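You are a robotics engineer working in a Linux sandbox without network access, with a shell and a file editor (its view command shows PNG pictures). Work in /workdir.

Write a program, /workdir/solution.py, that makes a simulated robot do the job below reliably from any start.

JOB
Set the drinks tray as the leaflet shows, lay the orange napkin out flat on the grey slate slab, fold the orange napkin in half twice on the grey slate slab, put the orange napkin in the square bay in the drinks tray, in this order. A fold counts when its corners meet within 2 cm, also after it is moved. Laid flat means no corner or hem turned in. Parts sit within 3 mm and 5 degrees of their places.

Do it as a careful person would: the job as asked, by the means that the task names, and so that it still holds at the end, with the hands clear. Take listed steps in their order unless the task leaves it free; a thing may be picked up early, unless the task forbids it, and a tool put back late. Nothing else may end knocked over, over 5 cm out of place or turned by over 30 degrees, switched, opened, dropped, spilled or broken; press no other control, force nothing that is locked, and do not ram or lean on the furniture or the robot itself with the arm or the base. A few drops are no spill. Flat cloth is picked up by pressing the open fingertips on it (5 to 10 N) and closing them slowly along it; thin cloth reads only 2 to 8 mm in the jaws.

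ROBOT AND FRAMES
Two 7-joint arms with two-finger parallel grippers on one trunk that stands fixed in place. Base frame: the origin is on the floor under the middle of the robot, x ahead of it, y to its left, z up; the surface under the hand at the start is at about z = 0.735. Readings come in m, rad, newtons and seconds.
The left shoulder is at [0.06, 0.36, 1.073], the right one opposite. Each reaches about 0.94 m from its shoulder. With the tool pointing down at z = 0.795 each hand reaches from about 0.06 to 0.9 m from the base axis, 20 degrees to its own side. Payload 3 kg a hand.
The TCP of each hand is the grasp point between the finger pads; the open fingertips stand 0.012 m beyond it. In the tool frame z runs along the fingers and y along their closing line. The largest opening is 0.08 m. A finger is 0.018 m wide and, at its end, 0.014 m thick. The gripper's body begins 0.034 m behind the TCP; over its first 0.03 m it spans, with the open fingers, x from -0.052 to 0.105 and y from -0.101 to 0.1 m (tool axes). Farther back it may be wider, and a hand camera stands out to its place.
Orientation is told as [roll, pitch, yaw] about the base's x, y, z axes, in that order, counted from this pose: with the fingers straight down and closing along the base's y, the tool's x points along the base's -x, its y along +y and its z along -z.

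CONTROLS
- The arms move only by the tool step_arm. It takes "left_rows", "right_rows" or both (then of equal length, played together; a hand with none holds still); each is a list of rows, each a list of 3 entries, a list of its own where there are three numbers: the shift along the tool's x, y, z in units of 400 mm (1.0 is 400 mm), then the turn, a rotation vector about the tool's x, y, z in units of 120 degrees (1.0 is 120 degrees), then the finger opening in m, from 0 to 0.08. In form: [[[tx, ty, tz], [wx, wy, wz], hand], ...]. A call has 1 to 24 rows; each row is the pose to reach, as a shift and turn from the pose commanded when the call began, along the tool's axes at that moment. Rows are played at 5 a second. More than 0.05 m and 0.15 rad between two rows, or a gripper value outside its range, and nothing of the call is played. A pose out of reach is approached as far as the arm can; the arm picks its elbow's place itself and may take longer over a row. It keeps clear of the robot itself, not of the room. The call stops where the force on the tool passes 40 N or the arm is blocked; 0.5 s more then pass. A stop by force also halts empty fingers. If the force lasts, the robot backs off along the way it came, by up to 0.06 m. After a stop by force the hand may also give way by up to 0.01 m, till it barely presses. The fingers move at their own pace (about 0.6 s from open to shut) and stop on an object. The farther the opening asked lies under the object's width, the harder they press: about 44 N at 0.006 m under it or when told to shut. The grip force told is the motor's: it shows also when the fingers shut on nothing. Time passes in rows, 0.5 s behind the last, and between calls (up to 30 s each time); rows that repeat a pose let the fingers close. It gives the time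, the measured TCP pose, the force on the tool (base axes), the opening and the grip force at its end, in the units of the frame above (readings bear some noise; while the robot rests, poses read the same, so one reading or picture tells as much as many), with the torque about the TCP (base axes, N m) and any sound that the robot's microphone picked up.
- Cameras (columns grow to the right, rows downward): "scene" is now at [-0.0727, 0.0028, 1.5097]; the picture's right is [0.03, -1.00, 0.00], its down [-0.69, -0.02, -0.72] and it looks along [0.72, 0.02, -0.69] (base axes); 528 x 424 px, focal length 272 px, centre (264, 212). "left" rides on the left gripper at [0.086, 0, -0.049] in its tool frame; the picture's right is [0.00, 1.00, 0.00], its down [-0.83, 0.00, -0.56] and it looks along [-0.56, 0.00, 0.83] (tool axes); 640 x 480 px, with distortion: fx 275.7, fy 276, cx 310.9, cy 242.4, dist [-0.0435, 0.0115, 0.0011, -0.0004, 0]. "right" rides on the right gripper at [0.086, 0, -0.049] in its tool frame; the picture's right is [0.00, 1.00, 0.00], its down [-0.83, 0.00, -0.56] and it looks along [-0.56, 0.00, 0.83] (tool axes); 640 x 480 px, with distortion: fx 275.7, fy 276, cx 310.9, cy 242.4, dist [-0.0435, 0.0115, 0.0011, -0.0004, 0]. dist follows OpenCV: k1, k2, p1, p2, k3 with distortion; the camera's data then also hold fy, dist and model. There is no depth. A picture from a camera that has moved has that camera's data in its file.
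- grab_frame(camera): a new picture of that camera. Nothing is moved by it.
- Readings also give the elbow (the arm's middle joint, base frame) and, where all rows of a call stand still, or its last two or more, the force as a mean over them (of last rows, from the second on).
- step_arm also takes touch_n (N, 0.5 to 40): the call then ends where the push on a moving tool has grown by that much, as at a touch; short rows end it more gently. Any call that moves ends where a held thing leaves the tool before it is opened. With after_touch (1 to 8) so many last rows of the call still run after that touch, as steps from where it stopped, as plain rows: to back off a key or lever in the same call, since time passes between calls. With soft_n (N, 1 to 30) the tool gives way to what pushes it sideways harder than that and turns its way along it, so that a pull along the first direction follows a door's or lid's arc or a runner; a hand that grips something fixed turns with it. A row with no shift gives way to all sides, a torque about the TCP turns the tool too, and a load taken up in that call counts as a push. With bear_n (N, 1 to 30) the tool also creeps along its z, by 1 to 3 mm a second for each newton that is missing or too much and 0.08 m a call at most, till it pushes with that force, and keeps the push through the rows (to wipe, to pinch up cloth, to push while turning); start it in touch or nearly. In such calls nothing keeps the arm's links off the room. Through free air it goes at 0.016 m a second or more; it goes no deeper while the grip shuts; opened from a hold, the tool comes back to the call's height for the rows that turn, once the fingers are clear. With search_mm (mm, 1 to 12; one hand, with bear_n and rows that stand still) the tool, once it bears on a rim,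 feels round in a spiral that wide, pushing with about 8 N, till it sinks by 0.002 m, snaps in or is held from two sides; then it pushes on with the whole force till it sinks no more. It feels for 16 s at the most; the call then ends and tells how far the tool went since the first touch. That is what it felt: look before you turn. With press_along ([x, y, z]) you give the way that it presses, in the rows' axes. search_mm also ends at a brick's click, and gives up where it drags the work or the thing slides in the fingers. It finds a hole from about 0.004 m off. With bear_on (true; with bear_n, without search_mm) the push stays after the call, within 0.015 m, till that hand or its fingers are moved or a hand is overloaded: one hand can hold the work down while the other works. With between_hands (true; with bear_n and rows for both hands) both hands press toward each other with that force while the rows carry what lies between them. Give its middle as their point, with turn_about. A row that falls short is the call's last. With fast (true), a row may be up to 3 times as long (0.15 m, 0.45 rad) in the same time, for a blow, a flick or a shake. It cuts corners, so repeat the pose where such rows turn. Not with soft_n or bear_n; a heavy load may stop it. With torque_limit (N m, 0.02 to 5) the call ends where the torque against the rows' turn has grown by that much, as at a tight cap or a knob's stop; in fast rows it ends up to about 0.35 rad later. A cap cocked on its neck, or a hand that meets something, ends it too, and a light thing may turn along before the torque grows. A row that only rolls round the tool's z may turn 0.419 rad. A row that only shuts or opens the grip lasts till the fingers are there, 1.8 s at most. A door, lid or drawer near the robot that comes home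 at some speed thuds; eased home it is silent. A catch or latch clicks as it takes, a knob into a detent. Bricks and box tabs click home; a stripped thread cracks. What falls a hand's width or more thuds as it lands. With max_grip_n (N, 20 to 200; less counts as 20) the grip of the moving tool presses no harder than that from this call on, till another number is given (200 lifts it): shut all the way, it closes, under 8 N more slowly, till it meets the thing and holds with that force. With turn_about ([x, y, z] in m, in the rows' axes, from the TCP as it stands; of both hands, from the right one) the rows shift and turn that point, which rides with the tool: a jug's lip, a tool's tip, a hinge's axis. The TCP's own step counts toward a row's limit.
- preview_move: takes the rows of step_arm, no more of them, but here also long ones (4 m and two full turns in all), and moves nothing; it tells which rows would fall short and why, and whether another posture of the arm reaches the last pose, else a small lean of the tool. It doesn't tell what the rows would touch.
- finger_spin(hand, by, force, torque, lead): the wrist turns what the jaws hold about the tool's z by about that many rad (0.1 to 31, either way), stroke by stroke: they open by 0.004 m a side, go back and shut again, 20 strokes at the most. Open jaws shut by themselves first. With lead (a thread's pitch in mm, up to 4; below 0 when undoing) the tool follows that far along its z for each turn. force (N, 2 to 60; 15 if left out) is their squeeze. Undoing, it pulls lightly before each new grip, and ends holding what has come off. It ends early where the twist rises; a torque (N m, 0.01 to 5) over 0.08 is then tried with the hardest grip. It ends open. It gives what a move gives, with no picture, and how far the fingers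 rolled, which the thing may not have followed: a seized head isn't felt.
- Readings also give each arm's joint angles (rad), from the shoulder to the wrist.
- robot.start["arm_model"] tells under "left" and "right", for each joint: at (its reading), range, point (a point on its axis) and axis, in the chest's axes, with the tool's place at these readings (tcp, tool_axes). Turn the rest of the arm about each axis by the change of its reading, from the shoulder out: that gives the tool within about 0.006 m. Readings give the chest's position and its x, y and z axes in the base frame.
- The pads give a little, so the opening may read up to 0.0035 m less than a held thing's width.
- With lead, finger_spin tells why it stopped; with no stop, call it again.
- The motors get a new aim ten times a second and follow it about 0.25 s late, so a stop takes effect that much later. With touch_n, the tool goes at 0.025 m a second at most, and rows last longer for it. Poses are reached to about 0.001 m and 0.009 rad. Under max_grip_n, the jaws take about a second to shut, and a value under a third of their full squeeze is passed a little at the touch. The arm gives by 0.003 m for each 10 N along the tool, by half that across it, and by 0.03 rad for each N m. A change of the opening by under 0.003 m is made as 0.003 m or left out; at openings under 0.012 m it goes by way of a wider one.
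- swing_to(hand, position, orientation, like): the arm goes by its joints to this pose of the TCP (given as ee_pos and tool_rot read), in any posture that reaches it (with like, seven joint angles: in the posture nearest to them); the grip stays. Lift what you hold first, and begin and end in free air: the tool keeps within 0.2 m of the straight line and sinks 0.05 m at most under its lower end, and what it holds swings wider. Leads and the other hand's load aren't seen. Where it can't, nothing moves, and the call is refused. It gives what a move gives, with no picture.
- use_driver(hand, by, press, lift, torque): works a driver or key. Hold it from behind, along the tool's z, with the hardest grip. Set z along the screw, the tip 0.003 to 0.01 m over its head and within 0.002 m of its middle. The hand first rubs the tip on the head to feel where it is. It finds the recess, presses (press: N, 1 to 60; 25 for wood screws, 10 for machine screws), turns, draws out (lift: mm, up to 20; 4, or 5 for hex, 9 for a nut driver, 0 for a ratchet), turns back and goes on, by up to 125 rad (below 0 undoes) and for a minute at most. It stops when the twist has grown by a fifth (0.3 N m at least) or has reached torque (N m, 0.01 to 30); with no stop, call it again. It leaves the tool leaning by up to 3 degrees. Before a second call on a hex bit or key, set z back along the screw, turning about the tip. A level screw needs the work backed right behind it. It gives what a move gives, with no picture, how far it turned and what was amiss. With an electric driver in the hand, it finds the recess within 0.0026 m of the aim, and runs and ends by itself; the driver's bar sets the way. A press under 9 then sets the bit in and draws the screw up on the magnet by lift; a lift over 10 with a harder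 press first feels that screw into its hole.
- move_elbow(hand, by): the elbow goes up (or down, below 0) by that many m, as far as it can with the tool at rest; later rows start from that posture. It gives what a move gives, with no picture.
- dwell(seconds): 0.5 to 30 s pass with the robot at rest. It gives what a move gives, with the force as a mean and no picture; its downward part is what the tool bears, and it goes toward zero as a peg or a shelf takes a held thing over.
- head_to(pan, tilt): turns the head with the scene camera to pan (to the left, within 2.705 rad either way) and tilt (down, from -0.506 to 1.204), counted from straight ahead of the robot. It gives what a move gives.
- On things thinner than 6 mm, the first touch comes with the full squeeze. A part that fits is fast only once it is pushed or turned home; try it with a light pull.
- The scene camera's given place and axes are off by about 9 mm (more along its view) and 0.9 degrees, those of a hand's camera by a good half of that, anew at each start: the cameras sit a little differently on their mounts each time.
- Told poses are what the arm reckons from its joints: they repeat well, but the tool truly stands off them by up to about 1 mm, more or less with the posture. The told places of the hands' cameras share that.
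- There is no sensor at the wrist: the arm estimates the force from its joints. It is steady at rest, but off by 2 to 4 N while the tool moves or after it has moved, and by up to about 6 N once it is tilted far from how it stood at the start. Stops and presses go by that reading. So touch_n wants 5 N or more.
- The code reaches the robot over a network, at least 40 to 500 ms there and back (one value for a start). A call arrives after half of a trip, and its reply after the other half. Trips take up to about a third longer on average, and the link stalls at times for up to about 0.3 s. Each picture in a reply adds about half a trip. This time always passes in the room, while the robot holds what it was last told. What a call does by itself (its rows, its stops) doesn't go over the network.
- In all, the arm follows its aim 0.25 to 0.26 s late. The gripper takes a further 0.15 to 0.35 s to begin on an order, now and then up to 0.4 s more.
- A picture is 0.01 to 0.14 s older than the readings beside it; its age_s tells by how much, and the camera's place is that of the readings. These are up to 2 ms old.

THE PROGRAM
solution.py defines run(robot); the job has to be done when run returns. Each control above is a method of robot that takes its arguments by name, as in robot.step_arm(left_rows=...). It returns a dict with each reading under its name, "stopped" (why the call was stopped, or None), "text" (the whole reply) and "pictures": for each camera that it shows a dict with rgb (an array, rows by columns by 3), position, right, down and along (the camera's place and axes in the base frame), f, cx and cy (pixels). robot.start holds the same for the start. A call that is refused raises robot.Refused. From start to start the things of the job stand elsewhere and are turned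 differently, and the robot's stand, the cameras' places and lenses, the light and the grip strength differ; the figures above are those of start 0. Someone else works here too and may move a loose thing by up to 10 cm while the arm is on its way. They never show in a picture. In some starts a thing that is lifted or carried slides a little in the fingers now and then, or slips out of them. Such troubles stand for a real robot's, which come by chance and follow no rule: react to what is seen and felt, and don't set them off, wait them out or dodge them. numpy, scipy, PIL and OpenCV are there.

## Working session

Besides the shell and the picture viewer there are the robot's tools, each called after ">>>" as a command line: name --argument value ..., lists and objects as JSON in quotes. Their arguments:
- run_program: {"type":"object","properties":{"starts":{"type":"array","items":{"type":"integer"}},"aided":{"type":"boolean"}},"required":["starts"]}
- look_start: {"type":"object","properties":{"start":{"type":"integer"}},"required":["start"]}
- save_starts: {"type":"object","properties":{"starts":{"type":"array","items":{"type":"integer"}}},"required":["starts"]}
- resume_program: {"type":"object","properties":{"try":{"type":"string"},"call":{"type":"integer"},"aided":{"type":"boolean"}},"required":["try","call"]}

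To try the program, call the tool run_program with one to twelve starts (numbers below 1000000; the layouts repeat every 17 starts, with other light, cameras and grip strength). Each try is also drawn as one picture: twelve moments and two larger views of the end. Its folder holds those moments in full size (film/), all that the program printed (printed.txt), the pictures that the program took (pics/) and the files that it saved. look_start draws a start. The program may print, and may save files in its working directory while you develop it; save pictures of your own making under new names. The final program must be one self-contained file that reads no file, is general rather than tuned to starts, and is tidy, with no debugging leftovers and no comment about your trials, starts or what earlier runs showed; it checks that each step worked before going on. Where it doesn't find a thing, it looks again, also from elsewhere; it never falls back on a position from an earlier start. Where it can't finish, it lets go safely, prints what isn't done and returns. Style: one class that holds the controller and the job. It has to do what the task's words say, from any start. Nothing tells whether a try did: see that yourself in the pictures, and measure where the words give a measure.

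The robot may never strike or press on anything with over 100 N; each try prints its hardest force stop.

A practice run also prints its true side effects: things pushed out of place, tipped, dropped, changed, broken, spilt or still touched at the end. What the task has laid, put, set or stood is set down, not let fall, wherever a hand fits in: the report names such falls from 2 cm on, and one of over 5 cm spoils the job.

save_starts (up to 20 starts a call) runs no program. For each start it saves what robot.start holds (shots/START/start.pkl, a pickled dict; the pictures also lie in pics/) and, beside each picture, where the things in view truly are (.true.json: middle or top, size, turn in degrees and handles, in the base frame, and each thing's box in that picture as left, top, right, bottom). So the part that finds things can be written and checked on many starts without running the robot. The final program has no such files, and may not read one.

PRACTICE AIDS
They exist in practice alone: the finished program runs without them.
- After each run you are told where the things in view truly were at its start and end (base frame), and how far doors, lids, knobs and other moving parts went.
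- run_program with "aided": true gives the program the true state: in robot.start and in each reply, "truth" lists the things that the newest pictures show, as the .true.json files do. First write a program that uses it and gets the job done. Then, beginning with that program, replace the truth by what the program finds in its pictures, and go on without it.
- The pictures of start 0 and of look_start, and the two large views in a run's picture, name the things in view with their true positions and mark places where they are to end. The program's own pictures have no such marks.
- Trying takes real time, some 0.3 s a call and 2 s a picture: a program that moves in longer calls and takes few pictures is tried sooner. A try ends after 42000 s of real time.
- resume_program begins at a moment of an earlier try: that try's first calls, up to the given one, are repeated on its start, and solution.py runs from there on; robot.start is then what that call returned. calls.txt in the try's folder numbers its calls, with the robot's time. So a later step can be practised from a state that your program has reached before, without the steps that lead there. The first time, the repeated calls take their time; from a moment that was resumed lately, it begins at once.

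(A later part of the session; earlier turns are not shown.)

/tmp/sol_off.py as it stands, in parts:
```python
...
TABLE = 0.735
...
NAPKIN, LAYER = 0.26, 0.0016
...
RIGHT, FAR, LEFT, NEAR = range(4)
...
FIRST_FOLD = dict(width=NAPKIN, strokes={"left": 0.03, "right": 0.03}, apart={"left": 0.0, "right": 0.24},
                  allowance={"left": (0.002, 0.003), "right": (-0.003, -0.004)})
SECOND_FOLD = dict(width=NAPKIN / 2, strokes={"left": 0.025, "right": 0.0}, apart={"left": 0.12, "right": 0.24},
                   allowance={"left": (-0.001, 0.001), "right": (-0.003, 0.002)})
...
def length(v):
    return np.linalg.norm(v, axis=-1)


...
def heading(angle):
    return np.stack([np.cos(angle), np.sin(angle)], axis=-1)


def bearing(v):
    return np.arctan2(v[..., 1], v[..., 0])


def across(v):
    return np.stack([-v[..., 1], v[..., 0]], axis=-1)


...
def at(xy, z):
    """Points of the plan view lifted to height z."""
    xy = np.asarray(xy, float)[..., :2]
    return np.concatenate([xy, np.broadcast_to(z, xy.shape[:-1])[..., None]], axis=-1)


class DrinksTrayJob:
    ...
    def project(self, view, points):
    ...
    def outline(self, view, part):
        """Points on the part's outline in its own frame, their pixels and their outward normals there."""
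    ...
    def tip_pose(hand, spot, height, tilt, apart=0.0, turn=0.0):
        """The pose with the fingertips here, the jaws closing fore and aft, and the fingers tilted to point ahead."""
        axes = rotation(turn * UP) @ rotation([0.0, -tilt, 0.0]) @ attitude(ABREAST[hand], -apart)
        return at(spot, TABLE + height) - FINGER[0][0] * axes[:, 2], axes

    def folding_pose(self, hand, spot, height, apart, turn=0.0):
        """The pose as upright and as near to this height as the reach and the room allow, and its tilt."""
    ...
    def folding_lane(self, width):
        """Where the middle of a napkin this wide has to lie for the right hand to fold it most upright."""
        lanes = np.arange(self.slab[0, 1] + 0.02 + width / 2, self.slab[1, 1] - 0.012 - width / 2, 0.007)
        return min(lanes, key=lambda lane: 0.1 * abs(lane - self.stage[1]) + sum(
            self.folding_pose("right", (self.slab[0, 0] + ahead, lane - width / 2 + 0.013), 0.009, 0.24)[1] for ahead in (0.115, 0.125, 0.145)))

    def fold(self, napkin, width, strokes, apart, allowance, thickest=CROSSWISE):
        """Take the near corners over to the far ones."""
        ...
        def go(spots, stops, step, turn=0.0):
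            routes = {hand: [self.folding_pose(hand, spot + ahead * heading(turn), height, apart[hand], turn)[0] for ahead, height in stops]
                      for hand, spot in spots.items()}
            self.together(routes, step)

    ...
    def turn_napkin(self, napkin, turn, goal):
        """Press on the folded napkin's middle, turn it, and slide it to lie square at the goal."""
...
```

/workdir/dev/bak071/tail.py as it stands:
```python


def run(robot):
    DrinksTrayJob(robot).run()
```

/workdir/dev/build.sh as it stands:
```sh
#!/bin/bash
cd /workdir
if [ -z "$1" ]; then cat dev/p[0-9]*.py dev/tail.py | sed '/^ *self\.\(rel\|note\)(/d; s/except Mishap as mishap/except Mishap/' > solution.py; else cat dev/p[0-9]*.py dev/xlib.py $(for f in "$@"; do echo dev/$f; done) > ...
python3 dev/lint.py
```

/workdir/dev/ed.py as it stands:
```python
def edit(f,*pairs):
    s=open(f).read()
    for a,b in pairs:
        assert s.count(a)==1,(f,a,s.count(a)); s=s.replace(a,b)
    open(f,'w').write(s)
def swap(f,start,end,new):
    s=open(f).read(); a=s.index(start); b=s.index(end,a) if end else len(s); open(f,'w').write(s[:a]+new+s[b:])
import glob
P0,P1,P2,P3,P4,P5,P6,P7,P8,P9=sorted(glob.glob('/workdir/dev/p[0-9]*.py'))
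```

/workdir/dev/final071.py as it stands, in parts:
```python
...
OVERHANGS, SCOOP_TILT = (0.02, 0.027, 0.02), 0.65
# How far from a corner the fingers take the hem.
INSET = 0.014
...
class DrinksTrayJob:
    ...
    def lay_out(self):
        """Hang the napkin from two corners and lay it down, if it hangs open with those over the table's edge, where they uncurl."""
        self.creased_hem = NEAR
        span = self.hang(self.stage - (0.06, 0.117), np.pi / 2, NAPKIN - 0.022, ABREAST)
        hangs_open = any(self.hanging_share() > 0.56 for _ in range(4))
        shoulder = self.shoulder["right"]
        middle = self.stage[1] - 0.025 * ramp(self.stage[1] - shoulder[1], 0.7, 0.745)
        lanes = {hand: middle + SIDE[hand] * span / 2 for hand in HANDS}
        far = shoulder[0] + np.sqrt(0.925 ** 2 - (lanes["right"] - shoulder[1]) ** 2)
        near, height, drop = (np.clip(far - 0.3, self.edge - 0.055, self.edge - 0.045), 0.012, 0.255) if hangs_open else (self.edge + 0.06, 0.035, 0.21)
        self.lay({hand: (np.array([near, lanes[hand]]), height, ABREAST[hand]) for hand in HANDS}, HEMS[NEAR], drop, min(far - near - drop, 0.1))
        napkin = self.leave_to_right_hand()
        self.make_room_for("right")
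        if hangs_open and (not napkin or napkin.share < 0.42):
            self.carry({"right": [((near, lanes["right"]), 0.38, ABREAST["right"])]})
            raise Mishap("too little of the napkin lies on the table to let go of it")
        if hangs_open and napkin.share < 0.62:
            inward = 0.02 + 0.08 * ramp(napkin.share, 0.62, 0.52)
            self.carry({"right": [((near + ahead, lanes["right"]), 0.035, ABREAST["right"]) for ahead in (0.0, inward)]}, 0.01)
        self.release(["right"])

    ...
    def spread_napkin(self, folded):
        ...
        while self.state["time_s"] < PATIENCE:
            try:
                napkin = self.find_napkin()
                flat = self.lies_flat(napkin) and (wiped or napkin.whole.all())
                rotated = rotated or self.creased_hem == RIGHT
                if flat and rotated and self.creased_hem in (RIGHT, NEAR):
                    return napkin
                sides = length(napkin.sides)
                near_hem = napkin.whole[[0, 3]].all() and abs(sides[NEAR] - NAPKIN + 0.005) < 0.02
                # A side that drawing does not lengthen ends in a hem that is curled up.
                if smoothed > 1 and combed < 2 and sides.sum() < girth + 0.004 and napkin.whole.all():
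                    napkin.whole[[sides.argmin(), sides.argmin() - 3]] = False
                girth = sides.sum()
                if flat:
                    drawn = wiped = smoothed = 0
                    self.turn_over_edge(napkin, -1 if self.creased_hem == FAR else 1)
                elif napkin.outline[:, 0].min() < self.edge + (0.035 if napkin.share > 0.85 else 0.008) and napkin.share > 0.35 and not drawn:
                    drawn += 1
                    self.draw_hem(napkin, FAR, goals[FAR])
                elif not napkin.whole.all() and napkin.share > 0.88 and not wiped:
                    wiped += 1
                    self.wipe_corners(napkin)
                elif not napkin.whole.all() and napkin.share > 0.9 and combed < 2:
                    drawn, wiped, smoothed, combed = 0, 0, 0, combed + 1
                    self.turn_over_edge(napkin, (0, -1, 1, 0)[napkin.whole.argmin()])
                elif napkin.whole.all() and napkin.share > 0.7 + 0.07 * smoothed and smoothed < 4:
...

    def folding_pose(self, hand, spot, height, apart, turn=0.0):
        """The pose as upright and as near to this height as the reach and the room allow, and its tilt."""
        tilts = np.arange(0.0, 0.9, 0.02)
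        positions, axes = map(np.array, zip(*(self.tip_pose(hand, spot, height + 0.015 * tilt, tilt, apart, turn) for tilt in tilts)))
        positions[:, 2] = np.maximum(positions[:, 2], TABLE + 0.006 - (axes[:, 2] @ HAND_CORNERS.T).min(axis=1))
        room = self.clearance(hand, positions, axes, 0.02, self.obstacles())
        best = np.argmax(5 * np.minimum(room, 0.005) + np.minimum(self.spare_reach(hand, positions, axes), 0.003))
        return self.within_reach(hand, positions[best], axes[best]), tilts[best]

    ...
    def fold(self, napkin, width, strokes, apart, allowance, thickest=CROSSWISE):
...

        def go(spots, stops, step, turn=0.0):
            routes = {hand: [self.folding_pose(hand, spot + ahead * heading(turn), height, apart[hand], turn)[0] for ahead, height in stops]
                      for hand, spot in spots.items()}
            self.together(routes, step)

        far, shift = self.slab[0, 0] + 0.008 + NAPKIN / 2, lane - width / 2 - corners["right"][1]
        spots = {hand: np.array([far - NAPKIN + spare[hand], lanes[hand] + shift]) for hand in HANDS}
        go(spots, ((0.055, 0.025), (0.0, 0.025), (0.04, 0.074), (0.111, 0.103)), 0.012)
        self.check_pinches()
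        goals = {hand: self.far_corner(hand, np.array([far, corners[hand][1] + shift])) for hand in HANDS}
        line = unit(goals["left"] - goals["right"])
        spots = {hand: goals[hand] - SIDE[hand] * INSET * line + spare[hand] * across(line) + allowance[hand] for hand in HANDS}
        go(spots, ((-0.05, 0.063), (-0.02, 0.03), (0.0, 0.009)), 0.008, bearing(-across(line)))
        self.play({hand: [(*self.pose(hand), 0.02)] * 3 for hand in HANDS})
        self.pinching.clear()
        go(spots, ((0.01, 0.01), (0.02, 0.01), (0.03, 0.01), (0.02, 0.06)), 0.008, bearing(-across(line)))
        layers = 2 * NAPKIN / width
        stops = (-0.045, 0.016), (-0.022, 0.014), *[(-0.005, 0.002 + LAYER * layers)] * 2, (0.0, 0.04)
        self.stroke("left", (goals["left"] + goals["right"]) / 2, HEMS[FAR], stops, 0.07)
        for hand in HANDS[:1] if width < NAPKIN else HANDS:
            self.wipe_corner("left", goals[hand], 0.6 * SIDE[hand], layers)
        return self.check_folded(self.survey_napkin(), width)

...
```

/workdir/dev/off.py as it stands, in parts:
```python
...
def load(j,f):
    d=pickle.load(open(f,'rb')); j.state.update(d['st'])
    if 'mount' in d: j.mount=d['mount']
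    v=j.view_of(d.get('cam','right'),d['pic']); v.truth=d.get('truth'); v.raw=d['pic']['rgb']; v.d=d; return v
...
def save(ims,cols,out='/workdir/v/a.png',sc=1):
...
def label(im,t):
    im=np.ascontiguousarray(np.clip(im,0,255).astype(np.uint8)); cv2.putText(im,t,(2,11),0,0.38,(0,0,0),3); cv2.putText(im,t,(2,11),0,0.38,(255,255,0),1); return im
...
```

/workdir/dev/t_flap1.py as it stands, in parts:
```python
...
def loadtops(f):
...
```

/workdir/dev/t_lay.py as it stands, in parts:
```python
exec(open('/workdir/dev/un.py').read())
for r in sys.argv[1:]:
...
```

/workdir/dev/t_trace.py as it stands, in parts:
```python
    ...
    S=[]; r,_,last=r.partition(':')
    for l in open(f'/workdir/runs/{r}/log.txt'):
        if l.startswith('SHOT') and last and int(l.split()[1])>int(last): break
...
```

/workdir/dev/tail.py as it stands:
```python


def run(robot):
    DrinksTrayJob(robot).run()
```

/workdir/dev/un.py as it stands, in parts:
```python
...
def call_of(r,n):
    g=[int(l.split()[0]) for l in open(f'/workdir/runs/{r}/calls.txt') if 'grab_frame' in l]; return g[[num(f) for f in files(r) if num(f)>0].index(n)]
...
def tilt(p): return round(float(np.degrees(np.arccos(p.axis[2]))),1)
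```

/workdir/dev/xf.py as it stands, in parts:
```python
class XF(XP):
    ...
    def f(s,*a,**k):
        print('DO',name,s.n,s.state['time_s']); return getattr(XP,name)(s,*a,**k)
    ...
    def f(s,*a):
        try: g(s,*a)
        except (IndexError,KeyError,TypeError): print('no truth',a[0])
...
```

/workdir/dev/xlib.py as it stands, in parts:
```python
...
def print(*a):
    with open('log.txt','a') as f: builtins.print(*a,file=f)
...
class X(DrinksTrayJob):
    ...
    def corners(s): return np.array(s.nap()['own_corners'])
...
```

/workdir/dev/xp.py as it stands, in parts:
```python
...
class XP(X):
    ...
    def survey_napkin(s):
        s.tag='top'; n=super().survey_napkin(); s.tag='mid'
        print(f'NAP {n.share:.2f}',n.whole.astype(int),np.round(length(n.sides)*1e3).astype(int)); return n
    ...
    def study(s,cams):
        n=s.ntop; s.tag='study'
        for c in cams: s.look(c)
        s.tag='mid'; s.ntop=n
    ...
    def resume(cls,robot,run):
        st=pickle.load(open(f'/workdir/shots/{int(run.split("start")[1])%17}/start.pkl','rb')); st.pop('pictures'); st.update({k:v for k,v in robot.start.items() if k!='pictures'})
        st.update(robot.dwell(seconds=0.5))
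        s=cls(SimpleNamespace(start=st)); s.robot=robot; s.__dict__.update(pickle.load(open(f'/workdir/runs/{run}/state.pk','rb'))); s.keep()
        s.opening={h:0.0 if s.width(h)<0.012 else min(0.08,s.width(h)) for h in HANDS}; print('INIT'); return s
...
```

```bash
cd /workdir; cat > dev/t_curl.py <<'E'
exec(open('/workdir/dev/t_flap1.py').read().split("if __name__")[0])
ims=[]
for r in sys.argv[1:]:
    j,res=loadtops(f'/workdir/dev/tops/{r}.pk')
    f1=[x for x in res if x[0]=='top' and 0.44<x[2].share<0.6]
    q=[x for x in res if x[2].share<0.33]
    tops=[x for x in q if x[0]=='top'][-3:]; bays=[x for x in q if x[0]=='bay'][-2:]
    for (k,v,n,h),i in zip(tops+bays,(2,0,0,0,0)):
        c=n.points[i]; P=j.project(v,at(c,h)[None])[0].astype(int); W=42
        im=np.pad(np.asarray(v.raw),((W,W),(W,W),(0,0)))[P[1]:P[1]+2*W,P[0]:P[0]+2*W] if 0<=P[1]<480 else np.zeros((2*W,2*W,3),np.uint8)
        ims.append(label(cv2.resize(im,None,fx=2.1,fy=2.1,interpolation=cv2.INTER_CUBIC).astype(np.float32),f'{r[-3:]} {k} {v.n}'))
save(ims,10)
E
python3 dev/t_curl.py 071_start2{26,35,34,27,31,28,30,32,33,36,37}
```

```text
(no output)
```

View /workdir/v/a.png

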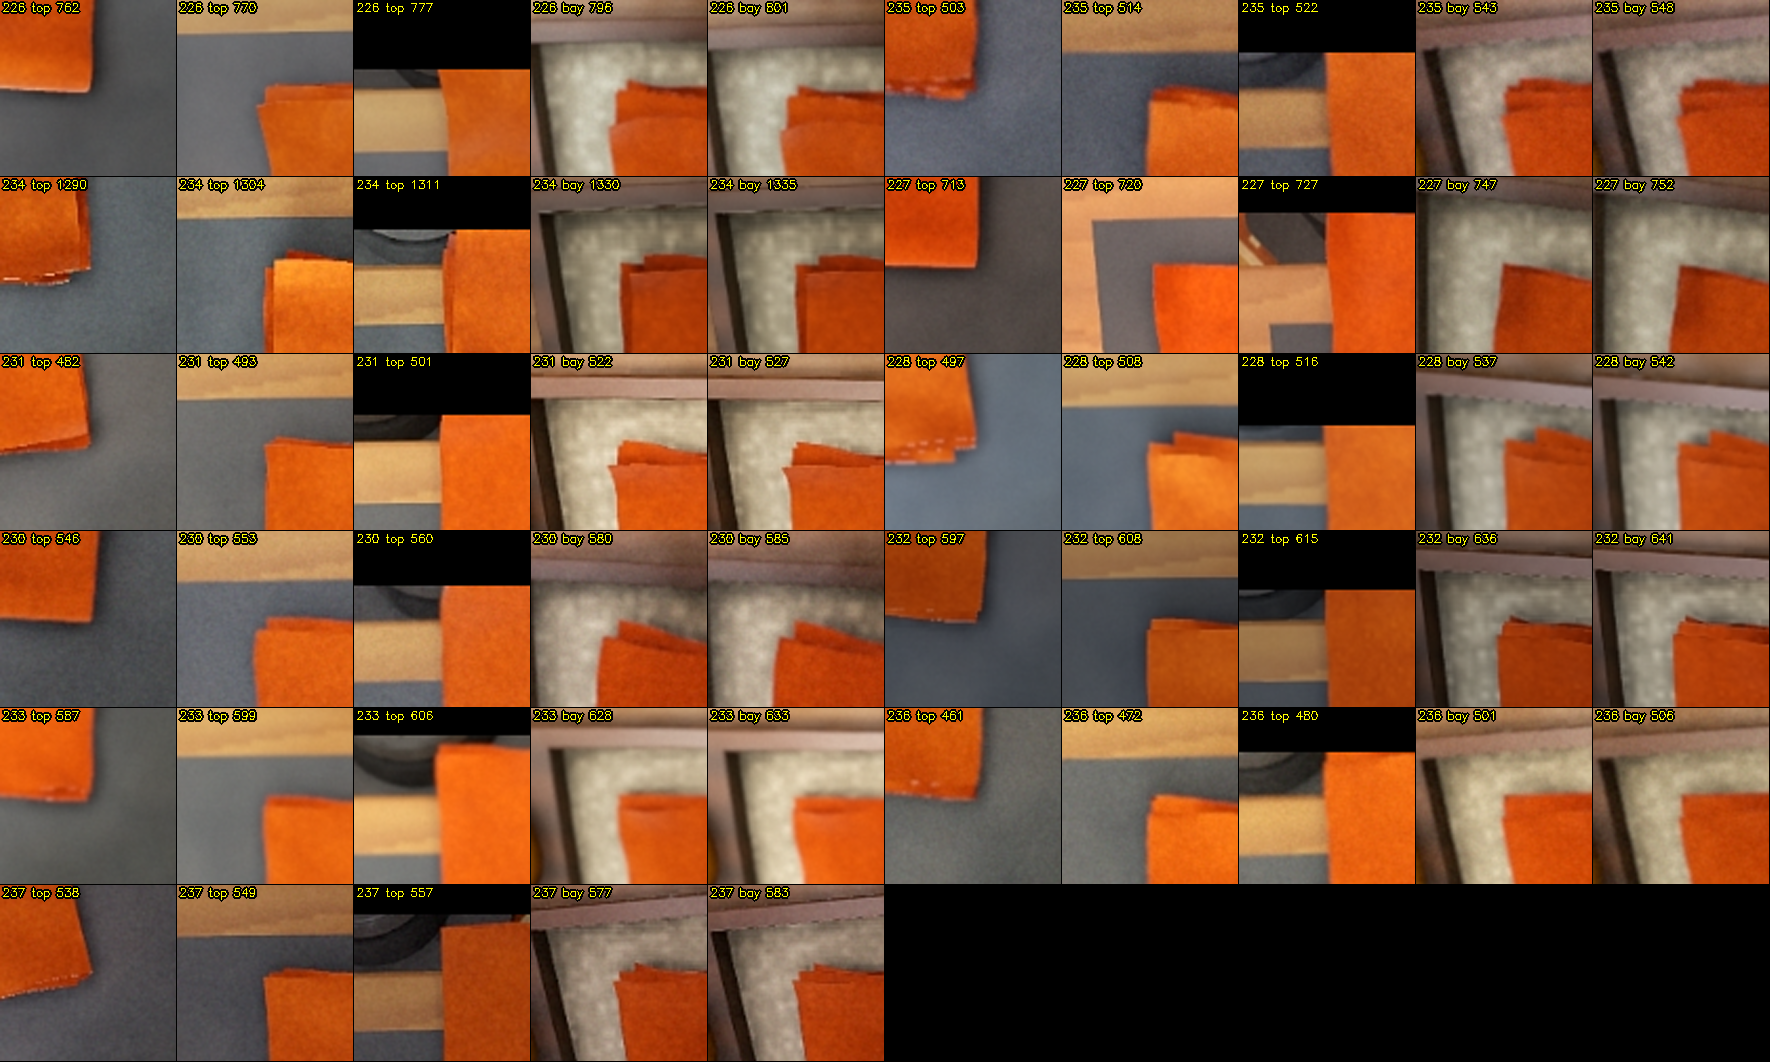

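```bash
cd /workdir; cat dev/t_trace.py | head -40; cat dev/xf.py | head -50; ls runs/0[45]*/log.txt | tr '\n' ' ' | sed 's/runs\///g; s/\/log.txt//g'; tail -22 runs/050_start155/log.txt | cut -c1-220
```

```text
# t_trace.py run[:n]: corner offsets of the two fold-1 pairs (top minus bottom) through every shot after the last flat moment (before shot n)
import sys,json,glob,numpy as np
for r in sys.argv[1:]:
    S=[]; r,_,last=r.partition(':')
    for l in open(f'/workdir/runs/{r}/log.txt'):
        if l.startswith('SHOT') and last and int(l.split()[1])>int(last): break
        if l.startswith('SHOT') and 'open' in l: S.append([l.split()[1]+l.split()[2][:1],float(l.split()[5]),np.array(json.loads(l[l.index('[['):l.index(']]')+2]))])
        elif l.startswith('REL') and ':' not in S[-1][0]: S[-1][0]+=':'+l.split()[1]
    k=max(i for i,s in enumerate(S) if s[1]>.88 and s[0][-1]=='t' and ':' not in s[0]); C=S[k][2]
    nr,nl=sorted(np.argsort(C[:,0])[:2],key=lambda i:C[i,1]); fr,fl=sorted(np.argsort(C[:,0])[2:],key=lambda i:C[i,1])
    f=lambda a:'(%d,%d,%d)'%tuple(a)
    print(r,'  L2-L1 L3-L4 [L4-L1]')
    print(' | '.join(s[0]+f(s[2][nr]-s[2][fr])+f(s[2][nl]-s[2][fl])+(f(s[2][fl]-s[2][fr]) if np.linalg.norm(s[2][fl]-s[2][fr])<50 else '') for s in S[k+4:] if s[0][-1] not in 'sm' and 'stow' not in s[0]))
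class XF(XP):
    def rel(s,m,cams=None):
        s.study(sorted(s.pinching)[:1] if cams is None else cams); C=s.corners()
        for h in sorted(s.pinching):
            p,a=s.pose(h); R=(C-p-0.012*a[:,2])@a*[1,SIDE[h],-1]*1e3
            print('REL',m,h,round(s.width(h)*1e3,1),[r.round().astype(int).tolist() for r in R if length(r)<70])
    def pairs(s,m):
        C=s.corners(); print('C',m,np.round((C-[0,0,TABLE])*1e3).astype(int).tolist(),'top',round((s.nap()['top_z']-TABLE)*1e3),'open',s.nap()['lies_open'],'gaps',np.sort(np.round(length(C[:,None]-C[None])[np.triu_indices(4,1)]*1e3).astype(int)))
    def survey_napkin(s):
        n=super().survey_napkin()
        if s.steps_done>1: s.pairs(s.n)
        return n
    def see_round(s,*a):
        s.tag='bay'; n=super().see_round(*a)
        if n: print(f'NAP {n.share:.2f}',n.whole.astype(int),np.round(length(n.sides)*1e3).astype(int)); s.pairs('bay')
        return n
def traced(name):
    def f(s,*a,**k):
        print('DO',name,s.n,s.state['time_s']); return getattr(XP,name)(s,*a,**k)
    setattr(XF,name,f)
for name in 'open_out take_near_corners lay_out draw_hem fold stow turn_napkin'.split(): traced(name)
def quiet(name):
    g=getattr(XF,name)
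    def f(s,*a):
        try: g(s,*a)
        except (IndexError,KeyError,TypeError): print('no truth',a[0])
    setattr(XF,name,f)
quiet('rel'); quiet('pairs')
def swing_arm(s,h,p,a,q=None):
    r=XP.swing_arm(s,h,p,a,q); print('SWING',h,r,np.round(p,2),q is not None,np.round(s.state[h+'_joint angles'],2),np.round((s.pose(h)[0]-p)*1e3),s.state['stopped']); return r
XF.swing_arm=swing_arm
def hanging_share(s):
    n=s.ntop; s.tag='hang'; r=XP.hanging_share(s); s.tag='mid'; s.ntop=n; print(f'H{r:.2f}'); return r
XF.hanging_share=hanging_share
def leave(s):
    n=XP.leave_to_right_hand(s); print(f'L{n.share:.2f}' if n else 'L-'); return n
XF.leave_to_right_hand=leave
traced('wipe_corners'); traced('turn_over_edge')
def outermost(s,n,m):
    c=XP.outermost(s,n,m); d=length(c.point-s.pose('left' if 'left' in s.pinching else 'right')[0][:2])
    try: e='~%d'%(1e3*length(s.corners()[:,:2]-c.point).min())
    except Exception: e=''
    print('OUT','t' if 'left' in s.pinching else 'c','%d'%(1e3*d)+e); return c
XF.outermost=outermost
044_start138 045_start138 046_start138 047_start138 048_start138 049_start142 049_start143 049_start144 049_start145 049_start146 049_start147 049_start148 049_start149 049_start150 049_start151 049_start152 049_start153 050_start154 050_start155 050_start156 050_start157 050_start158 050_start159 050_start160 050_start161 050_start162 050_start163 050_start164 050_start165 053_start147 054_start147 055_start147 056_start181 057_start181 059_start199 NOTE [0.4913 0.4896] 0.510499999999999
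SWING left True [0.38 0.56 1.03] True [-0.59 -0.48  0.03  2.66  0.02  0.95 -0.8 ] [ 0. -0. -1.] None
SWING right True [0.49 0.19 0.96] True [ 0.18  0.83  0.99  1.52 -0.73  1.18 -0.27] [ 0.  1. -0.] None
SWING right True [0.49 0.19 0.9 ] True [ 0.26  0.79  0.89  1.79 -1.53  1.03  0.36] [-0. -0. -0.] None
SHOT 133 study 1743.3 open 0.25 top 0.763 [[505, 198, 28], [498, 200, 22], [496, 196, 23], [491, 200, 13]] sides [21.  9.  5. 12.]
REL shut right 3.1 [[43, 10, 20], [41, 1, 19], [45, 0, 21], [41, -10, 16]]
SHOT 134 study 1747.2 open 0.11 top 0.891 [[566, 195, 156], [560, 199, 151], [559, 196, 152], [551, 200, 142]] sides [21.  9.  3. 13.]
SHOT 135 study 1747.2 open 0.11 top 0.891 [[565, 195, 156], [560, 199, 151], [559, 196, 152], [551, 200, 142]] sides [20.  8.  3. 13.]
REL stow right 3.1 [[45, 7, 19], [41, 0, 18], [44, 0, 19], [40, -12, 16]]
SHOT 136 study 1757.3 open 0.11 top 0.895 [[835, -283, 160], [829, -279, 156], [828, -283, 157], [820, -278, 146]] sides [21.  8.  4. 14.]
SHOT 137 study 1757.3 open 0.11 top 0.895 [[835, -283, 160], [829, -280, 156], [828, -283, 157], [820, -279, 146]] sides [21.  8.  3. 14.]
REL stow right 3.1 [[45, 8, 18], [42, 0, 18], [45, 0, 20], [41, -13, 16]]
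SHOT 138 study 1762.7 open 0.24 top 0.783 [[719, -278, 48], [710, -277, 43], [709, -280, 44], [702, -277, 36]] sides [21. 10.  3. 11.]
SHOT 139 study 1762.7 open 0.24 top 0.783 [[719, -278, 48], [710, -277, 43], [709, -280, 44], [702, -277, 36]] sides [21. 10.  3. 11.]
REL stow right 3.1 [[42, 10, 19], [42, 0, 19], [45, 0, 20], [42, -10, 17]]
SHOT 140 findbay 1773.5 open 0.26 top 0.76 [[696, -279, 21], [693, -277, 14], [690, -280, 14], [693, -279, 9]] sides [12.  8.  4.  6.]
   tray 140 [ 0.2 -0.4  0.8] [0.96]
SHOT 141 bay 1775.8 open 0.26 top 0.76 [[696, -279, 21], [693, -277, 14], [690, -280, 14], [693, -279, 9]] sides [12.  8.  4.  6.]
NAP 0.27 [1 1 1 1] [130 133 130 127]
C bay [[696, -279, 21], [693, -277, 14], [690, -280, 14], [693, -279, 9]] top 25 open 0.26 gaps [ 4  5  6  8  9 12]
NOTE [-0.0002  0.0033 -0.    ] 0.0037 []
END
```

```bash
cd /workdir; python3 - <<'E'
import json,glob,numpy as np
for r in sorted(glob.glob('/workdir/runs/050_*')+glob.glob('/workdir/runs/049_*')+glob.glob('/workdir/runs/05[67]_*')):
    try: L=[l for l in open(r+'/log.txt') if l.startswith('C ')]
    except: continue
    S=[(l.split()[1],np.array(json.loads(l[l.index('[['):l.index(']]')+2]))) for l in L]
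    S=[s for s in S if np.ptp(s[1][:,:2],axis=0).max()<60]
    if not S or S[-1][0]!='bay': continue
    S=[s for s in S if s[0]!='bay'][-3:]+S[-1:]
    o=np.argsort(S[1][1][:,2]+S[0][1][:,2]+S[-1][1][:,2]); s=r[-12:]
    for k,(n,C) in enumerate(S):
        C=C[o]; d=C[3]-C[0]; s+=f" | z{(C[:,2]-(8 if n=='bay' else 0)).tolist()} dx{d[0]*(1 if k else -1):+d}"
    print(s)
E
```

```text
049_start143 | z[1, 3, 7, 13] dx+3 | z[1, 3, 8, 13] dx+3 | z[0, 3, 4, 14] dx+3 | z[1, 3, 8, 12] dx+7
049_start144 | z[1, 5, 6, 10] dx-4 | z[1, 5, 5, 10] dx-3 | z[-3, 2, 3, 7] dx-4 | z[1, 4, 5, 9] dx+2
049_start145 | z[4, 5, 10, 13] dx+1 | z[4, 5, 10, 12] dx-2 | z[-3, -4, 6, 8] dx-3 | z[5, 6, 10, 11] dx+1
049_start146 | z[3, 3, 4, 7] dx+0 | z[3, 3, 4, 6] dx+0 | z[-2, -2, -1, 2] dx+0 | z[3, 4, 3, 7] dx+4
049_start147 | z[1, 2, 2, 15] dx+4 | z[1, 2, 2, 15] dx+7 | z[-13, -5, -13, 7] dx-3 | z[1, 10, 18, 24] dx+14
049_start148 | z[1, 2, 3, 5] dx+10 | z[1, 2, 3, 5] dx+12 | z[-12, -1, 1, 5] dx+3 | z[1, 2, 3, 5] dx+9
049_start151 | z[9, 11, 11, 12] dx+5 | z[10, 11, 11, 12] dx+6 | z[7, 8, 8, 10] dx+6 | z[9, 10, 10, 12] dx+7
049_start152 | z[1, 2, 3, 6] dx-4 | z[1, 2, 3, 5] dx-3 | z[-4, 0, 1, 3] dx-4 | z[1, 2, 3, 6] dx+2
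049_start153 | z[1, 4, 5, 10] dx-5 | z[1, 5, 5, 10] dx+5 | z[-9, 0, 2, 6] dx+1 | z[1, 4, 4, 8] dx+3
050_start154 | z[1, 5, 8, 8] dx+0 | z[1, 5, 7, 8] dx+2 | z[-11, -5, 1, 1] dx-3 | z[1, 5, 6, 7] dx+2
050_start155 | z[1, 6, 6, 12] dx+2 | z[1, 5, 5, 12] dx+2 | z[-5, 2, 1, 11] dx+1 | z[1, 6, 6, 13] dx+3
050_start156 | z[1, 3, 4, 5] dx+5 | z[1, 3, 4, 5] dx+5 | z[-9, -3, 2, 3] dx+1 | z[1, 3, 3, 4] dx+4
050_start157 | z[6, 7, 9, 11] dx+0 | z[6, 6, 8, 10] dx-1 | z[-1, -2, 5, 5] dx-1 | z[5, 5, 8, 9] dx+0
050_start158 | z[2, 8, 10, 11] dx+3 | z[2, 8, 10, 11] dx-3 | z[-8, 1, 4, 2] dx-8 | z[1, 7, 7, 8] dx-2
050_start160 | z[1, 1, 3, 9] dx+3 | z[1, 1, 2, 8] dx+5 | z[-1, -2, 0, 6] dx+4 | z[1, 1, 2, 6] dx+6
050_start161 | z[6, 6, 7, 18] dx+2 | z[6, 6, 6, 18] dx+3 | z[-3, -5, -2, 7] dx-2 | z[6, 6, 7, 16] dx+2
050_start163 | z[1, 7, 8, 8] dx+6 | z[1, 8, 8, 9] dx+7 | z[-10, 0, 2, 5] dx+2 | z[1, 6, 7, 7] dx+6
050_start164 | z[1, 5, 7, 12] dx+0 | z[1, 4, 6, 12] dx+1 | z[-3, 4, 6, 12] dx+0 | z[1, 5, 7, 12] dx+2
050_start165 | z[1, 5, 5, 12] dx+11 | z[1, 5, 5, 12] dx+10 | z[-13, 2, 3, 11] dx-3 | z[1, 7, 7, 11] dx+9
056_start181 | z[-15, -14, -2, 3] dx+13 | z[9, 9, 12, 18] dx+1 | z[9, 9, 12, 18] dx+1 | z[1, 1, 4, 10] dx+1Traceback (most recent call last):
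  File "<stdin>", line 9, in <module>
IndexError: list index out of range
```

```bash
cd /workdir
python3 - <<'E'
exec(open('/workdir/dev/ed.py').read())
edit(P8,('napkin.share < 0.42):','napkin.share < 0.52):'),
('''                near_hem = napkin.whole[[0, 3]].all() and abs(sides[NEAR] - NAPKIN + 0.005) < 0.02
''','''                overhung = np.sum(napkin.outline[:, 0] < self.edge + 0.008) > 40
                near_hem = napkin.whole[[0, 3]].all() and abs(sides[NEAR] - NAPKIN + 0.005) < 0.02 and not overhung
                by_edge = napkin.outline[:, 0].min() < self.edge + (0.035 if napkin.share > 0.85 else 0.008) and napkin.share > 0.35
'''),
('''                elif napkin.outline[:, 0].min() < self.edge + (0.035 if napkin.share > 0.85 else 0.008) and napkin.share > 0.35 and not drawn:
''','''                elif (by_edge or overhung) and drawn <= overhung:
'''))
edit(P9,('''    def folding_pose(self, hand, spot, height, apart, turn=0.0):
        """The pose as upright and as near to this height as the reach and the room allow, and its tilt."""
        tilts = np.arange(0.0, 0.9, 0.02)
        positions, axes = map(np.array, zip(*(self.tip_pose(hand, spot, height + 0.015 * tilt, tilt, apart, turn) for tilt in tilts)))
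''','''    def folding_pose(self, hand, spot, height, apart, turn=0.0, least_tilt=0.0):
        """The pose as little tilted ahead and as near to this height as the reach and the room allow, and its tilt."""
        tilts = np.arange(least_tilt, 0.9, 0.02)
        positions, axes = map(np.array, zip(*(self.tip_pose(hand, spot, height + 0.015 * max(tilt, 0.0), tilt, apart, turn) for tilt in tilts)))
'''),
('''        def go(spots, stops, step, turn=0.0):
            routes = {hand: [self.folding_pose(hand, spot + ahead * heading(turn), height, apart[hand], turn)[0] for ahead, height in stops]
''','''        def go(spots, stops, step, turn=0.0, back=0.0):
            routes = {hand: [self.folding_pose(hand, spot + ahead * heading(turn), height, apart[hand], turn, -back * (hand == "left"))[0] for ahead, height in stops]
'''),
('''        go(spots, ((-0.05, 0.063), (-0.02, 0.03), (0.0, 0.009)), 0.008, bearing(-across(line)))
''','''        low, back = LANDING
        go(spots, ((-0.05, 0.063), (-0.02, 0.03), (0.95 * (0.009 - low), low)), 0.008, bearing(-across(line)), back)
'''),
('''        go(spots, ((0.01, 0.01), (0.02, 0.01), (0.03, 0.01), (0.02, 0.06)), 0.008, bearing(-across(line)))
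''','''        go(spots, ((0.01, low + 0.001), (0.02, low + 0.001), (0.03, low + 0.001), (0.02, 0.06)), 0.008, bearing(-across(line)), back)
        self.rel('open', ['left'])
'''))
edit(P0,('''# How far from a corner the fingers take the hem.''','''LANDING = [0.009, 0.0]
# How far from a corner the fingers take the hem.'''))
exec(open('/workdir/dev/un.py').read())
for r in ('071_start231','071_start235','071_start226'):
    st,out=pickle.load(open(f'/workdir/dev/tops/{r}.pk','rb')); print(r,[(k,v.n,call_of(r,v.n)) for k,v in out])
E
cat dev/x22.py; cat dev/xlib.py | head -50
```

```text
071_start231 [('top', 347, 304), ('top', 355, 311), ('top', 371, 326), ('top', 423, 374), ('top', 431, 382), ('top', 438, 389), ('top', 446, 396), ('top', 482, 430), ('bay', 484, 432), ('top', 493, 441), ('top', 501, 448), ('bay', 520, 466), ('bay', 522, 468), ('bay', 527, 473)]
071_start235 [('top', 318, 278), ('top', 376, 332), ('top', 392, 347), ('top', 443, 395), ('top', 452, 403), ('top', 459, 410), ('top', 467, 417), ('top', 503, 451), ('bay', 505, 453), ('top', 514, 462), ('top', 522, 469), ('bay', 541, 487), ('bay', 543, 489), ('bay', 548, 494)]
071_start226 [('top', 507, 458), ('top', 513, 463), ('top', 527, 477), ('top', 533, 482), ('top', 547, 496), ('top', 552, 501), ('top', 588, 536), ('top', 594, 541), ('top', 608, 555), ('top', 613, 560), ('top', 621, 567), ('top', 636, 582), ('top', 641, 587), ('top', 691, 635), ('top', 699, 643), ('top', 707, 650), ('top', 714, 657), ('top', 749, 691), ('bay', 752, 694), ('top', 762, 704), ('top', 770, 711), ('top', 777, 718), ('bay', 794, 735), ('bay', 796, 737), ('bay', 801, 742)]
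class XQ(XF):
    def tipinfo(s,m,hand='left'):
        s.study([hand]); s.pairs(m)
    def wipe_corner(s,h,c,o,l):
        s.tipinfo('before',h); super().wipe_corner(h,c,o,l); s.log('wiped',h); s.tipinfo('wiped',h)
@guarded
def run(robot):
    s=XQ.resume(robot,'052_start181'); s.steps_done=2
    n=s.survey_napkin()
    s.wipe_corner('left',n.points[2],0.6,2)
    s.wipe_corner('left',n.points[1],-0.6,2)
    n=s.survey_napkin()
    n=s.turn_napkin(n,np.pi/2,np.array([s.slab[0,0]+0.15,s.folding_lane(NAPKIN/2)]))
    n=s.fold(n,**SECOND_FOLD)
    s.stow(n)
    print('END')

import pickle, time, builtins
def print(*a):
    with open('log.txt','a') as f: builtins.print(*a,file=f)
np.set_printoptions(precision=4,suppress=True,linewidth=200)
class X(DrinksTrayJob):
    t0=time.time(); n=0
    def log(s,m,h='left'):
        print(m,s.state['time_s'],round(time.time()-s.t0,1),s.state[h+'_ee_pos'],s.state[h+'_tool_rot'],s.state[h+'_ft_force'],s.state[h+'_width'],s.state[h+'_grasp_force'],(s.state['stopped'] or '')[:70],[l for l in s.state['text'].split('\n') if 'reach' in l or 'other arm' in l or 'sound' in l or 'search' in l or 'felt' in l])
    def snap(s,c,name=''):
        rep=s.robot.grab_frame(camera=c)
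        s.n+=1
        pickle.dump(dict(mount=s.mount,white=s.white,tray=s.tray,parts=s.parts,held=s.held,pic=rep['pictures'][c],cam=c,truth=rep.get('truth'),st={k:v for k,v in s.state.items() if k not in('pictures',)}),open(f'{s.n:03d}{name}.pkl','wb'))
        if 'truth' in rep: s.state['truth']=rep['truth']
        return rep
    def nap(s):
        return [t for t in s.state['truth'] if 'napkin' in t['name']][0]
    def corners(s): return np.array(s.nap()['own_corners'])
    def yawto(s,h,p,yaw,pitch=0,opening=None,step=0.04):
        p0,R=s.pose(h); e=Rotation.from_matrix(R@FINGERS_DOWN).as_euler('xyz')
        mid=lambda q: bearing(q-s.shoulder[h])-SIDE[h]*0.785
        p=np.array(p,float)
        y0=mid(p0)+wrap(e[2]-mid(p0)); y1=mid(p)+wrap(yaw-mid(p))
        return s.through(h,[(p0+(p-p0)*k,attitude(y0+(y1-y0)*k,e[1]+(pitch-e[1])*k,e[0]*(1-k))) for k in (1/3,2/3,1)],opening,step)
    def xpinch(s,h,xy,yaw,pitch=0,w=0.04,force=7,z0=0.765):
        s.yawto(h,at(xy,0.82),yaw,pitch,w); s.move(h,at(xy,z0))
        s.move(h,at(xy,0.735),step=0.005,touch_n=6); s.log('touch',h)
        s.fingers(h,[w,w]+list(np.arange(w-0.005,0.004,-0.005))+[0,0],bear_n=force)
        s.fingers(h,[0]); s.log('pinch',h)
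    def play(s,paths,**o):
        r=super().play(paths,**o); s.left_to_go={h:np.round((s.pose(h)[0]-p[-1][0])*1e3,1) for h,p in paths.items()}
        if r or 'search_mm' in o or 'reach' in s.state['text'] or 'other arm' in s.state['text'] or 'sound' in s.state['text']:
            for h in paths: s.log(f'  !{h} {s.left_to_go[h]}',h)
        return r
    tag=''
    def look(s,c):
        return s.view_of(c,s.snap(c,s.tag)['pictures'][c])
    NAMES={'decanter':'decanter','stopper':'glass stopper','pot':'olive pot','lid':'pot lid','glass':'liqueur glass','ring':'stopper ring'}
    def err(s,p):
        T=[t for t in s.state.get('truth') or [] if t['name'].endswith(s.NAMES[p.kind])]
        if not T: return None
        c=p.foot+p.axis*PROFILES[p.kind][-1,1]/2
        return np.round(min((c-t['centre'] for t in T),key=length)*1e3,1)
    def survey(s):
        s.tag='sv'; super().survey(); print('SURVEY',s.state['time_s'],s.tray,' '.join(f"{p.kind[:3]}({p.foot[0]:.2f},{p.foot[1]:.2f}){getattr(p,'vote',0)*getattr(p,'quality',0):.2f}" for p in s.parts))
    def plan_step(s,c,g):
        p=super().plan_step(c,g); print('PLAN',g.kind,p.hand,f'cost {p.cost:.1f}',np.round(np.degrees([p.pitch,p.take,p.put])),p.part.foot,p.goal.foot,'' if p.goal is g else f'RELAY {p.goal.axis}',s.state['time_s']); return p
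    def take(s,p):
        s.tag='t'+p.part.kind; r=super().take(p); s.log(f' take {r}',p.hand); return r
    def put(s,h,g,a):
```

```bash
cd /workdir; cat > dev/x29.py <<'E'
class XQ(XF):
    def keep(s): pass
    def rel(s,m,cams=None):
        if m=='open': s.study(['left']); s.brief('open')
    def brief(s,m):
        try: C=s.corners()*1e3-[0,0,TABLE*1e3]
        except Exception: return builtins.print(m,'no truth')
        o=s.order; f=lambda a:'(%d,%d)'%tuple(np.round(a[:2]))
        if s.second: builtins.print(' f2',m,'z',np.round(C[o,2]).astype(int),'L2,3,4-L1',*[f(C[k]-C[o[0]]) for k in o[1:]],'gap %.1f'%length(C[:,None]-C[None]).max())
        else: builtins.print(' f1',m,'z',np.round(C[o,2]).astype(int),'L2-L1',f(C[o[1]]-C[o[0]]),'L3-L4',f(C[o[2]]-C[o[3]]))
    def check_folded(s,n,w):
        s.brief('done')
        try: return super().check_folded(n,w)
        except Mishap as m: builtins.print('REJECT',m); return n
@guarded
def run(robot):
    import os
    Q=open('/workdir/dev/queue.txt').read().split('\n'); open('/workdir/dev/queue.txt','w').write('\n'.join(Q[1:])); exec(Q[0],globals()); builtins.print(Q[0])
    s=XQ.resume(robot,'071_start'+os.getcwd().split('start')[-1]); s.steps_done=2; s.second=False
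    n=s.survey_napkin(); C=s.corners()
    nr,nl=sorted(np.argsort(C[:,0])[:2],key=lambda i:C[i,1]); fr,fl=sorted(np.argsort(C[:,0])[2:],key=lambda i:C[i,1]); s.order=[fr,nr,nl,fl]
    try:
        n=s.fold(n,**FIRST_FOLD)
        n=s.turn_napkin(n,np.pi/2,np.array([s.slab[0,0]+0.15,s.folding_lane(NAPKIN/2)])); s.second=True
        n=s.fold(n,**SECOND_FOLD)
    except Mishap as m: builtins.print('MISHAP',m)
E
printf 'LANDING[:]=0.02,0.35\nLANDING[:]=0.009,0.0\n' > dev/queue.txt; dev/build.sh xp.py xf.py x29.py
```

```text
UNUSED {'run'}
```

>>> resume_program --try "071_start235" --call 347 --aided true

```text
start 235: the program ran to its end; ended at 1027 s after 109 calls; force stops 0; side effects: none; picture: runs/072_start235/film.png
truly, at the start (base frame, m): walnut drinks tray middle [0.793, -0.068, 0.746], turned -86.0 degrees; walnut wine decanter middle [0.918, -0.332, 0.799], turned 164.0 degrees; amber glass stopper middle [0.844, -0.331, 0.753], turned 90.0 degrees; green liqueur glass middle [0.604, 0.103, 0.762], turned -145.0 degrees; green liqueur glass middle [0.636, -0.005, 0.762], turned 97.0 degrees; green liqueur glass middle [0.538, 0.013, 0.762], turned 127.0 degrees; green liqueur glass middle [0.634, -0.094, 0.762], turned 107.0 degrees; green liqueur glass middle [0.577, -0.184, 0.762], turned 81.0 degrees; green liqueur glass middle [0.563, -0.09, 0.762], turned -43.0 degrees; yellow olive pot middle [0.655, -0.33, 0.759], turned -96.0 degrees; yellow pot lid middle [0.566, -0.291, 0.75], turned -46.0 degrees; orange napkin middle [0.68, 0.356, 0.753], its own corners [[0.709, 0.403, 0.736], [0.736, 0.315, 0.746], [0.737, 0.331, 0.743], [0.625, 0.449, 0.736]], 27% lying open; grey slate slab top [0.72, 0.313, 0.735],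 turned 0.0 degrees; square bay in the drinks tray top [0.786, 0.026, 0.743], turned -86.0 degrees; wooden stopper ring middle [0.738, -0.342, 0.743], turned -90.0 degrees; green roof middle [0.645, 0.597, 0.759], turned -90.0 degrees
truly, at the end (base frame, m): walnut drinks tray middle [0.792, -0.069, 0.746], turned -86.0 degrees; walnut wine decanter middle [0.841, -0.101, 0.807], turned 154.0 degrees; amber glass stopper middle [0.84, -0.101, 0.874], turned 112.0 degrees; green liqueur glass middle [0.799, -0.175, 0.77], turned 176.0 degrees; green liqueur glass middle [0.867, -0.226, 0.77], turned 98.0 degrees; green liqueur glass middle [0.739, -0.235, 0.77], turned 98.0 degrees; green liqueur glass middle [0.863, -0.171, 0.77], turned 142.0 degrees; green liqueur glass middle [0.804, -0.23, 0.77], turned 75.0 degrees; green liqueur glass middle [0.735, -0.18, 0.77], turned -72.0 degrees; yellow olive pot middle [0.745, -0.108, 0.767], turned -96.0 degrees; yellow pot lid middle [0.744, -0.109, 0.799], turned -39.0 degrees; orange napkin middle [0.617, 0.249, 0.74], its own corners [[0.668, 0.318, 0.745], [0.68, 0.32, 0.74], [0.686, 0.306, 0.738], [0.672, 0.311, 0.742]], 26% lying open; grey slate slab top [0.72, 0.313, 0.735], turned 0.0 degrees; square bay in the drinks tray top [0.786, 0.026, 0.743], turned -86.0 degrees; brass acorn cap middle [0.785, 0.515, 0.747], turned -90.0 degrees; brass acorn cap middle [0.84, 0.515, 0.747], turned -90.0 degrees
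LANDING[:]=0.02,0.35
 f1 open z [11  7  3  1] L2-L1 (-14,-4) L3-L4 (-8,1)
 f1 done z [7 5 1 1] L2-L1 (-14,-3) L3-L4 (-9,1)
 f2 open z [ 5  3  7 10] L2,3,4-L1 (5,-14) (-9,-9) (-13,-2) gap 22.7
 f2 done z [ 5  3  7 10] L2,3,4-L1 (6,-14) (-8,-9) (-12,-2) gap 22.7
```

```bash
cd /workdir; python3 - <<'E'
exec(open('/workdir/dev/ed.py').read())
edit(P9,('low, back = LANDING','low, back, last = LANDING'),('(0.95 * (0.009 - low), low)','(last, low)'))
edit(P0,('LANDING = [0.009, 0.0]','LANDING = [0.009, 0.0, 0.0]'))
E
printf 'LANDING[:]=0.009,0.0,0.0\nLANDING[:]=0.02,0.35,0.0\nLANDING[:]=0.02,0.0,0.0\n' > dev/queue.txt; dev/build.sh xp.py xf.py x29.py
```

```text
UNUSED {'run'}
```

>>> resume_program --try "071_start235" --call 347 --aided true

```text
start 235: the program ran to its end; ended at 1023 s after 109 calls; force stops 0; side effects: none; picture: runs/073_start235/film.png
truly, at the start (base frame, m): walnut drinks tray middle [0.793, -0.068, 0.746], turned -86.0 degrees; walnut wine decanter middle [0.918, -0.332, 0.799], turned 164.0 degrees; amber glass stopper middle [0.844, -0.331, 0.753], turned 90.0 degrees; green liqueur glass middle [0.604, 0.103, 0.762], turned -145.0 degrees; green liqueur glass middle [0.636, -0.005, 0.762], turned 97.0 degrees; green liqueur glass middle [0.538, 0.013, 0.762], turned 127.0 degrees; green liqueur glass middle [0.634, -0.094, 0.762], turned 107.0 degrees; green liqueur glass middle [0.577, -0.184, 0.762], turned 81.0 degrees; green liqueur glass middle [0.563, -0.09, 0.762], turned -43.0 degrees; yellow olive pot middle [0.655, -0.33, 0.759], turned -96.0 degrees; yellow pot lid middle [0.566, -0.291, 0.75], turned -46.0 degrees; orange napkin middle [0.68, 0.356, 0.753], its own corners [[0.709, 0.403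, 0.736], [0.736, 0.315, 0.746], [0.737, 0.331, 0.743], [0.625, 0.449, 0.736]], 27% lying open; grey slate slab top [0.72, 0.313, 0.735], turned 0.0 degrees; square bay in the drinks tray top [0.786, 0.026, 0.743], turned -86.0 degrees; wooden stopper ring middle [0.738, -0.342, 0.743], turned -90.0 degrees; green roof middle [0.645, 0.597, 0.759], turned -90.0 degrees
truly, at the end (base frame, m): walnut drinks tray middle [0.792, -0.069, 0.746], turned -86.0 degrees; walnut wine decanter middle [0.841, -0.101, 0.807], turned 154.0 degrees; amber glass stopper middle [0.84, -0.101, 0.874], turned 112.0 degrees; green liqueur glass middle [0.799, -0.175, 0.77], turned 176.0 degrees; green liqueur glass middle [0.867, -0.226, 0.77], turned 98.0 degrees; green liqueur glass middle [0.739, -0.235, 0.77], turned 98.0 degrees; green liqueur glass middle [0.863, -0.171, 0.77], turned 142.0 degrees; green liqueur glass middle [0.804, -0.23, 0.77], turned 75.0 degrees; green liqueur glass middle [0.735, -0.18, 0.77], turned -72.0 degrees; yellow olive pot middle [0.745, -0.108, 0.767], turned -96.0 degrees; yellow pot lid middle [0.744, -0.109, 0.799], turned -39.0 degrees; orange napkin middle [0.614, 0.261, 0.738], its own corners [[0.669, 0.327, 0.746], [0.673, 0.33, 0.736], [0.678, 0.324, 0.737], [0.671, 0.328, 0.742]], 26% lying open; grey slate slab top [0.72, 0.313, 0.735], turned 0.0 degrees; square bay in the drinks tray top [0.786, 0.026, 0.743], turned -86.0 degrees; brass acorn cap middle [0.785, 0.515, 0.747], turned -90.0 degrees; brass acorn cap middle [0.84, 0.515, 0.747], turned -90.0 degrees
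LANDING[:]=0.009,0.0,0.0
 f1 open z [ 5 14  1  1] L2-L1 (-13,-6) L3-L4 (3,-4)
 f1 done z [ 5 10  1  1] L2-L1 (-10,-6) L3-L4 (2,-4)
 f2 open z [ 1  2  7 13] L2,3,4-L1 (5,-6) (-2,-2) (-5,-3) gap 15.2
 f2 done z [ 1  2  7 11] L2,3,4-L1 (5,-6) (-2,-2) (-4,-3) gap 13.1
```

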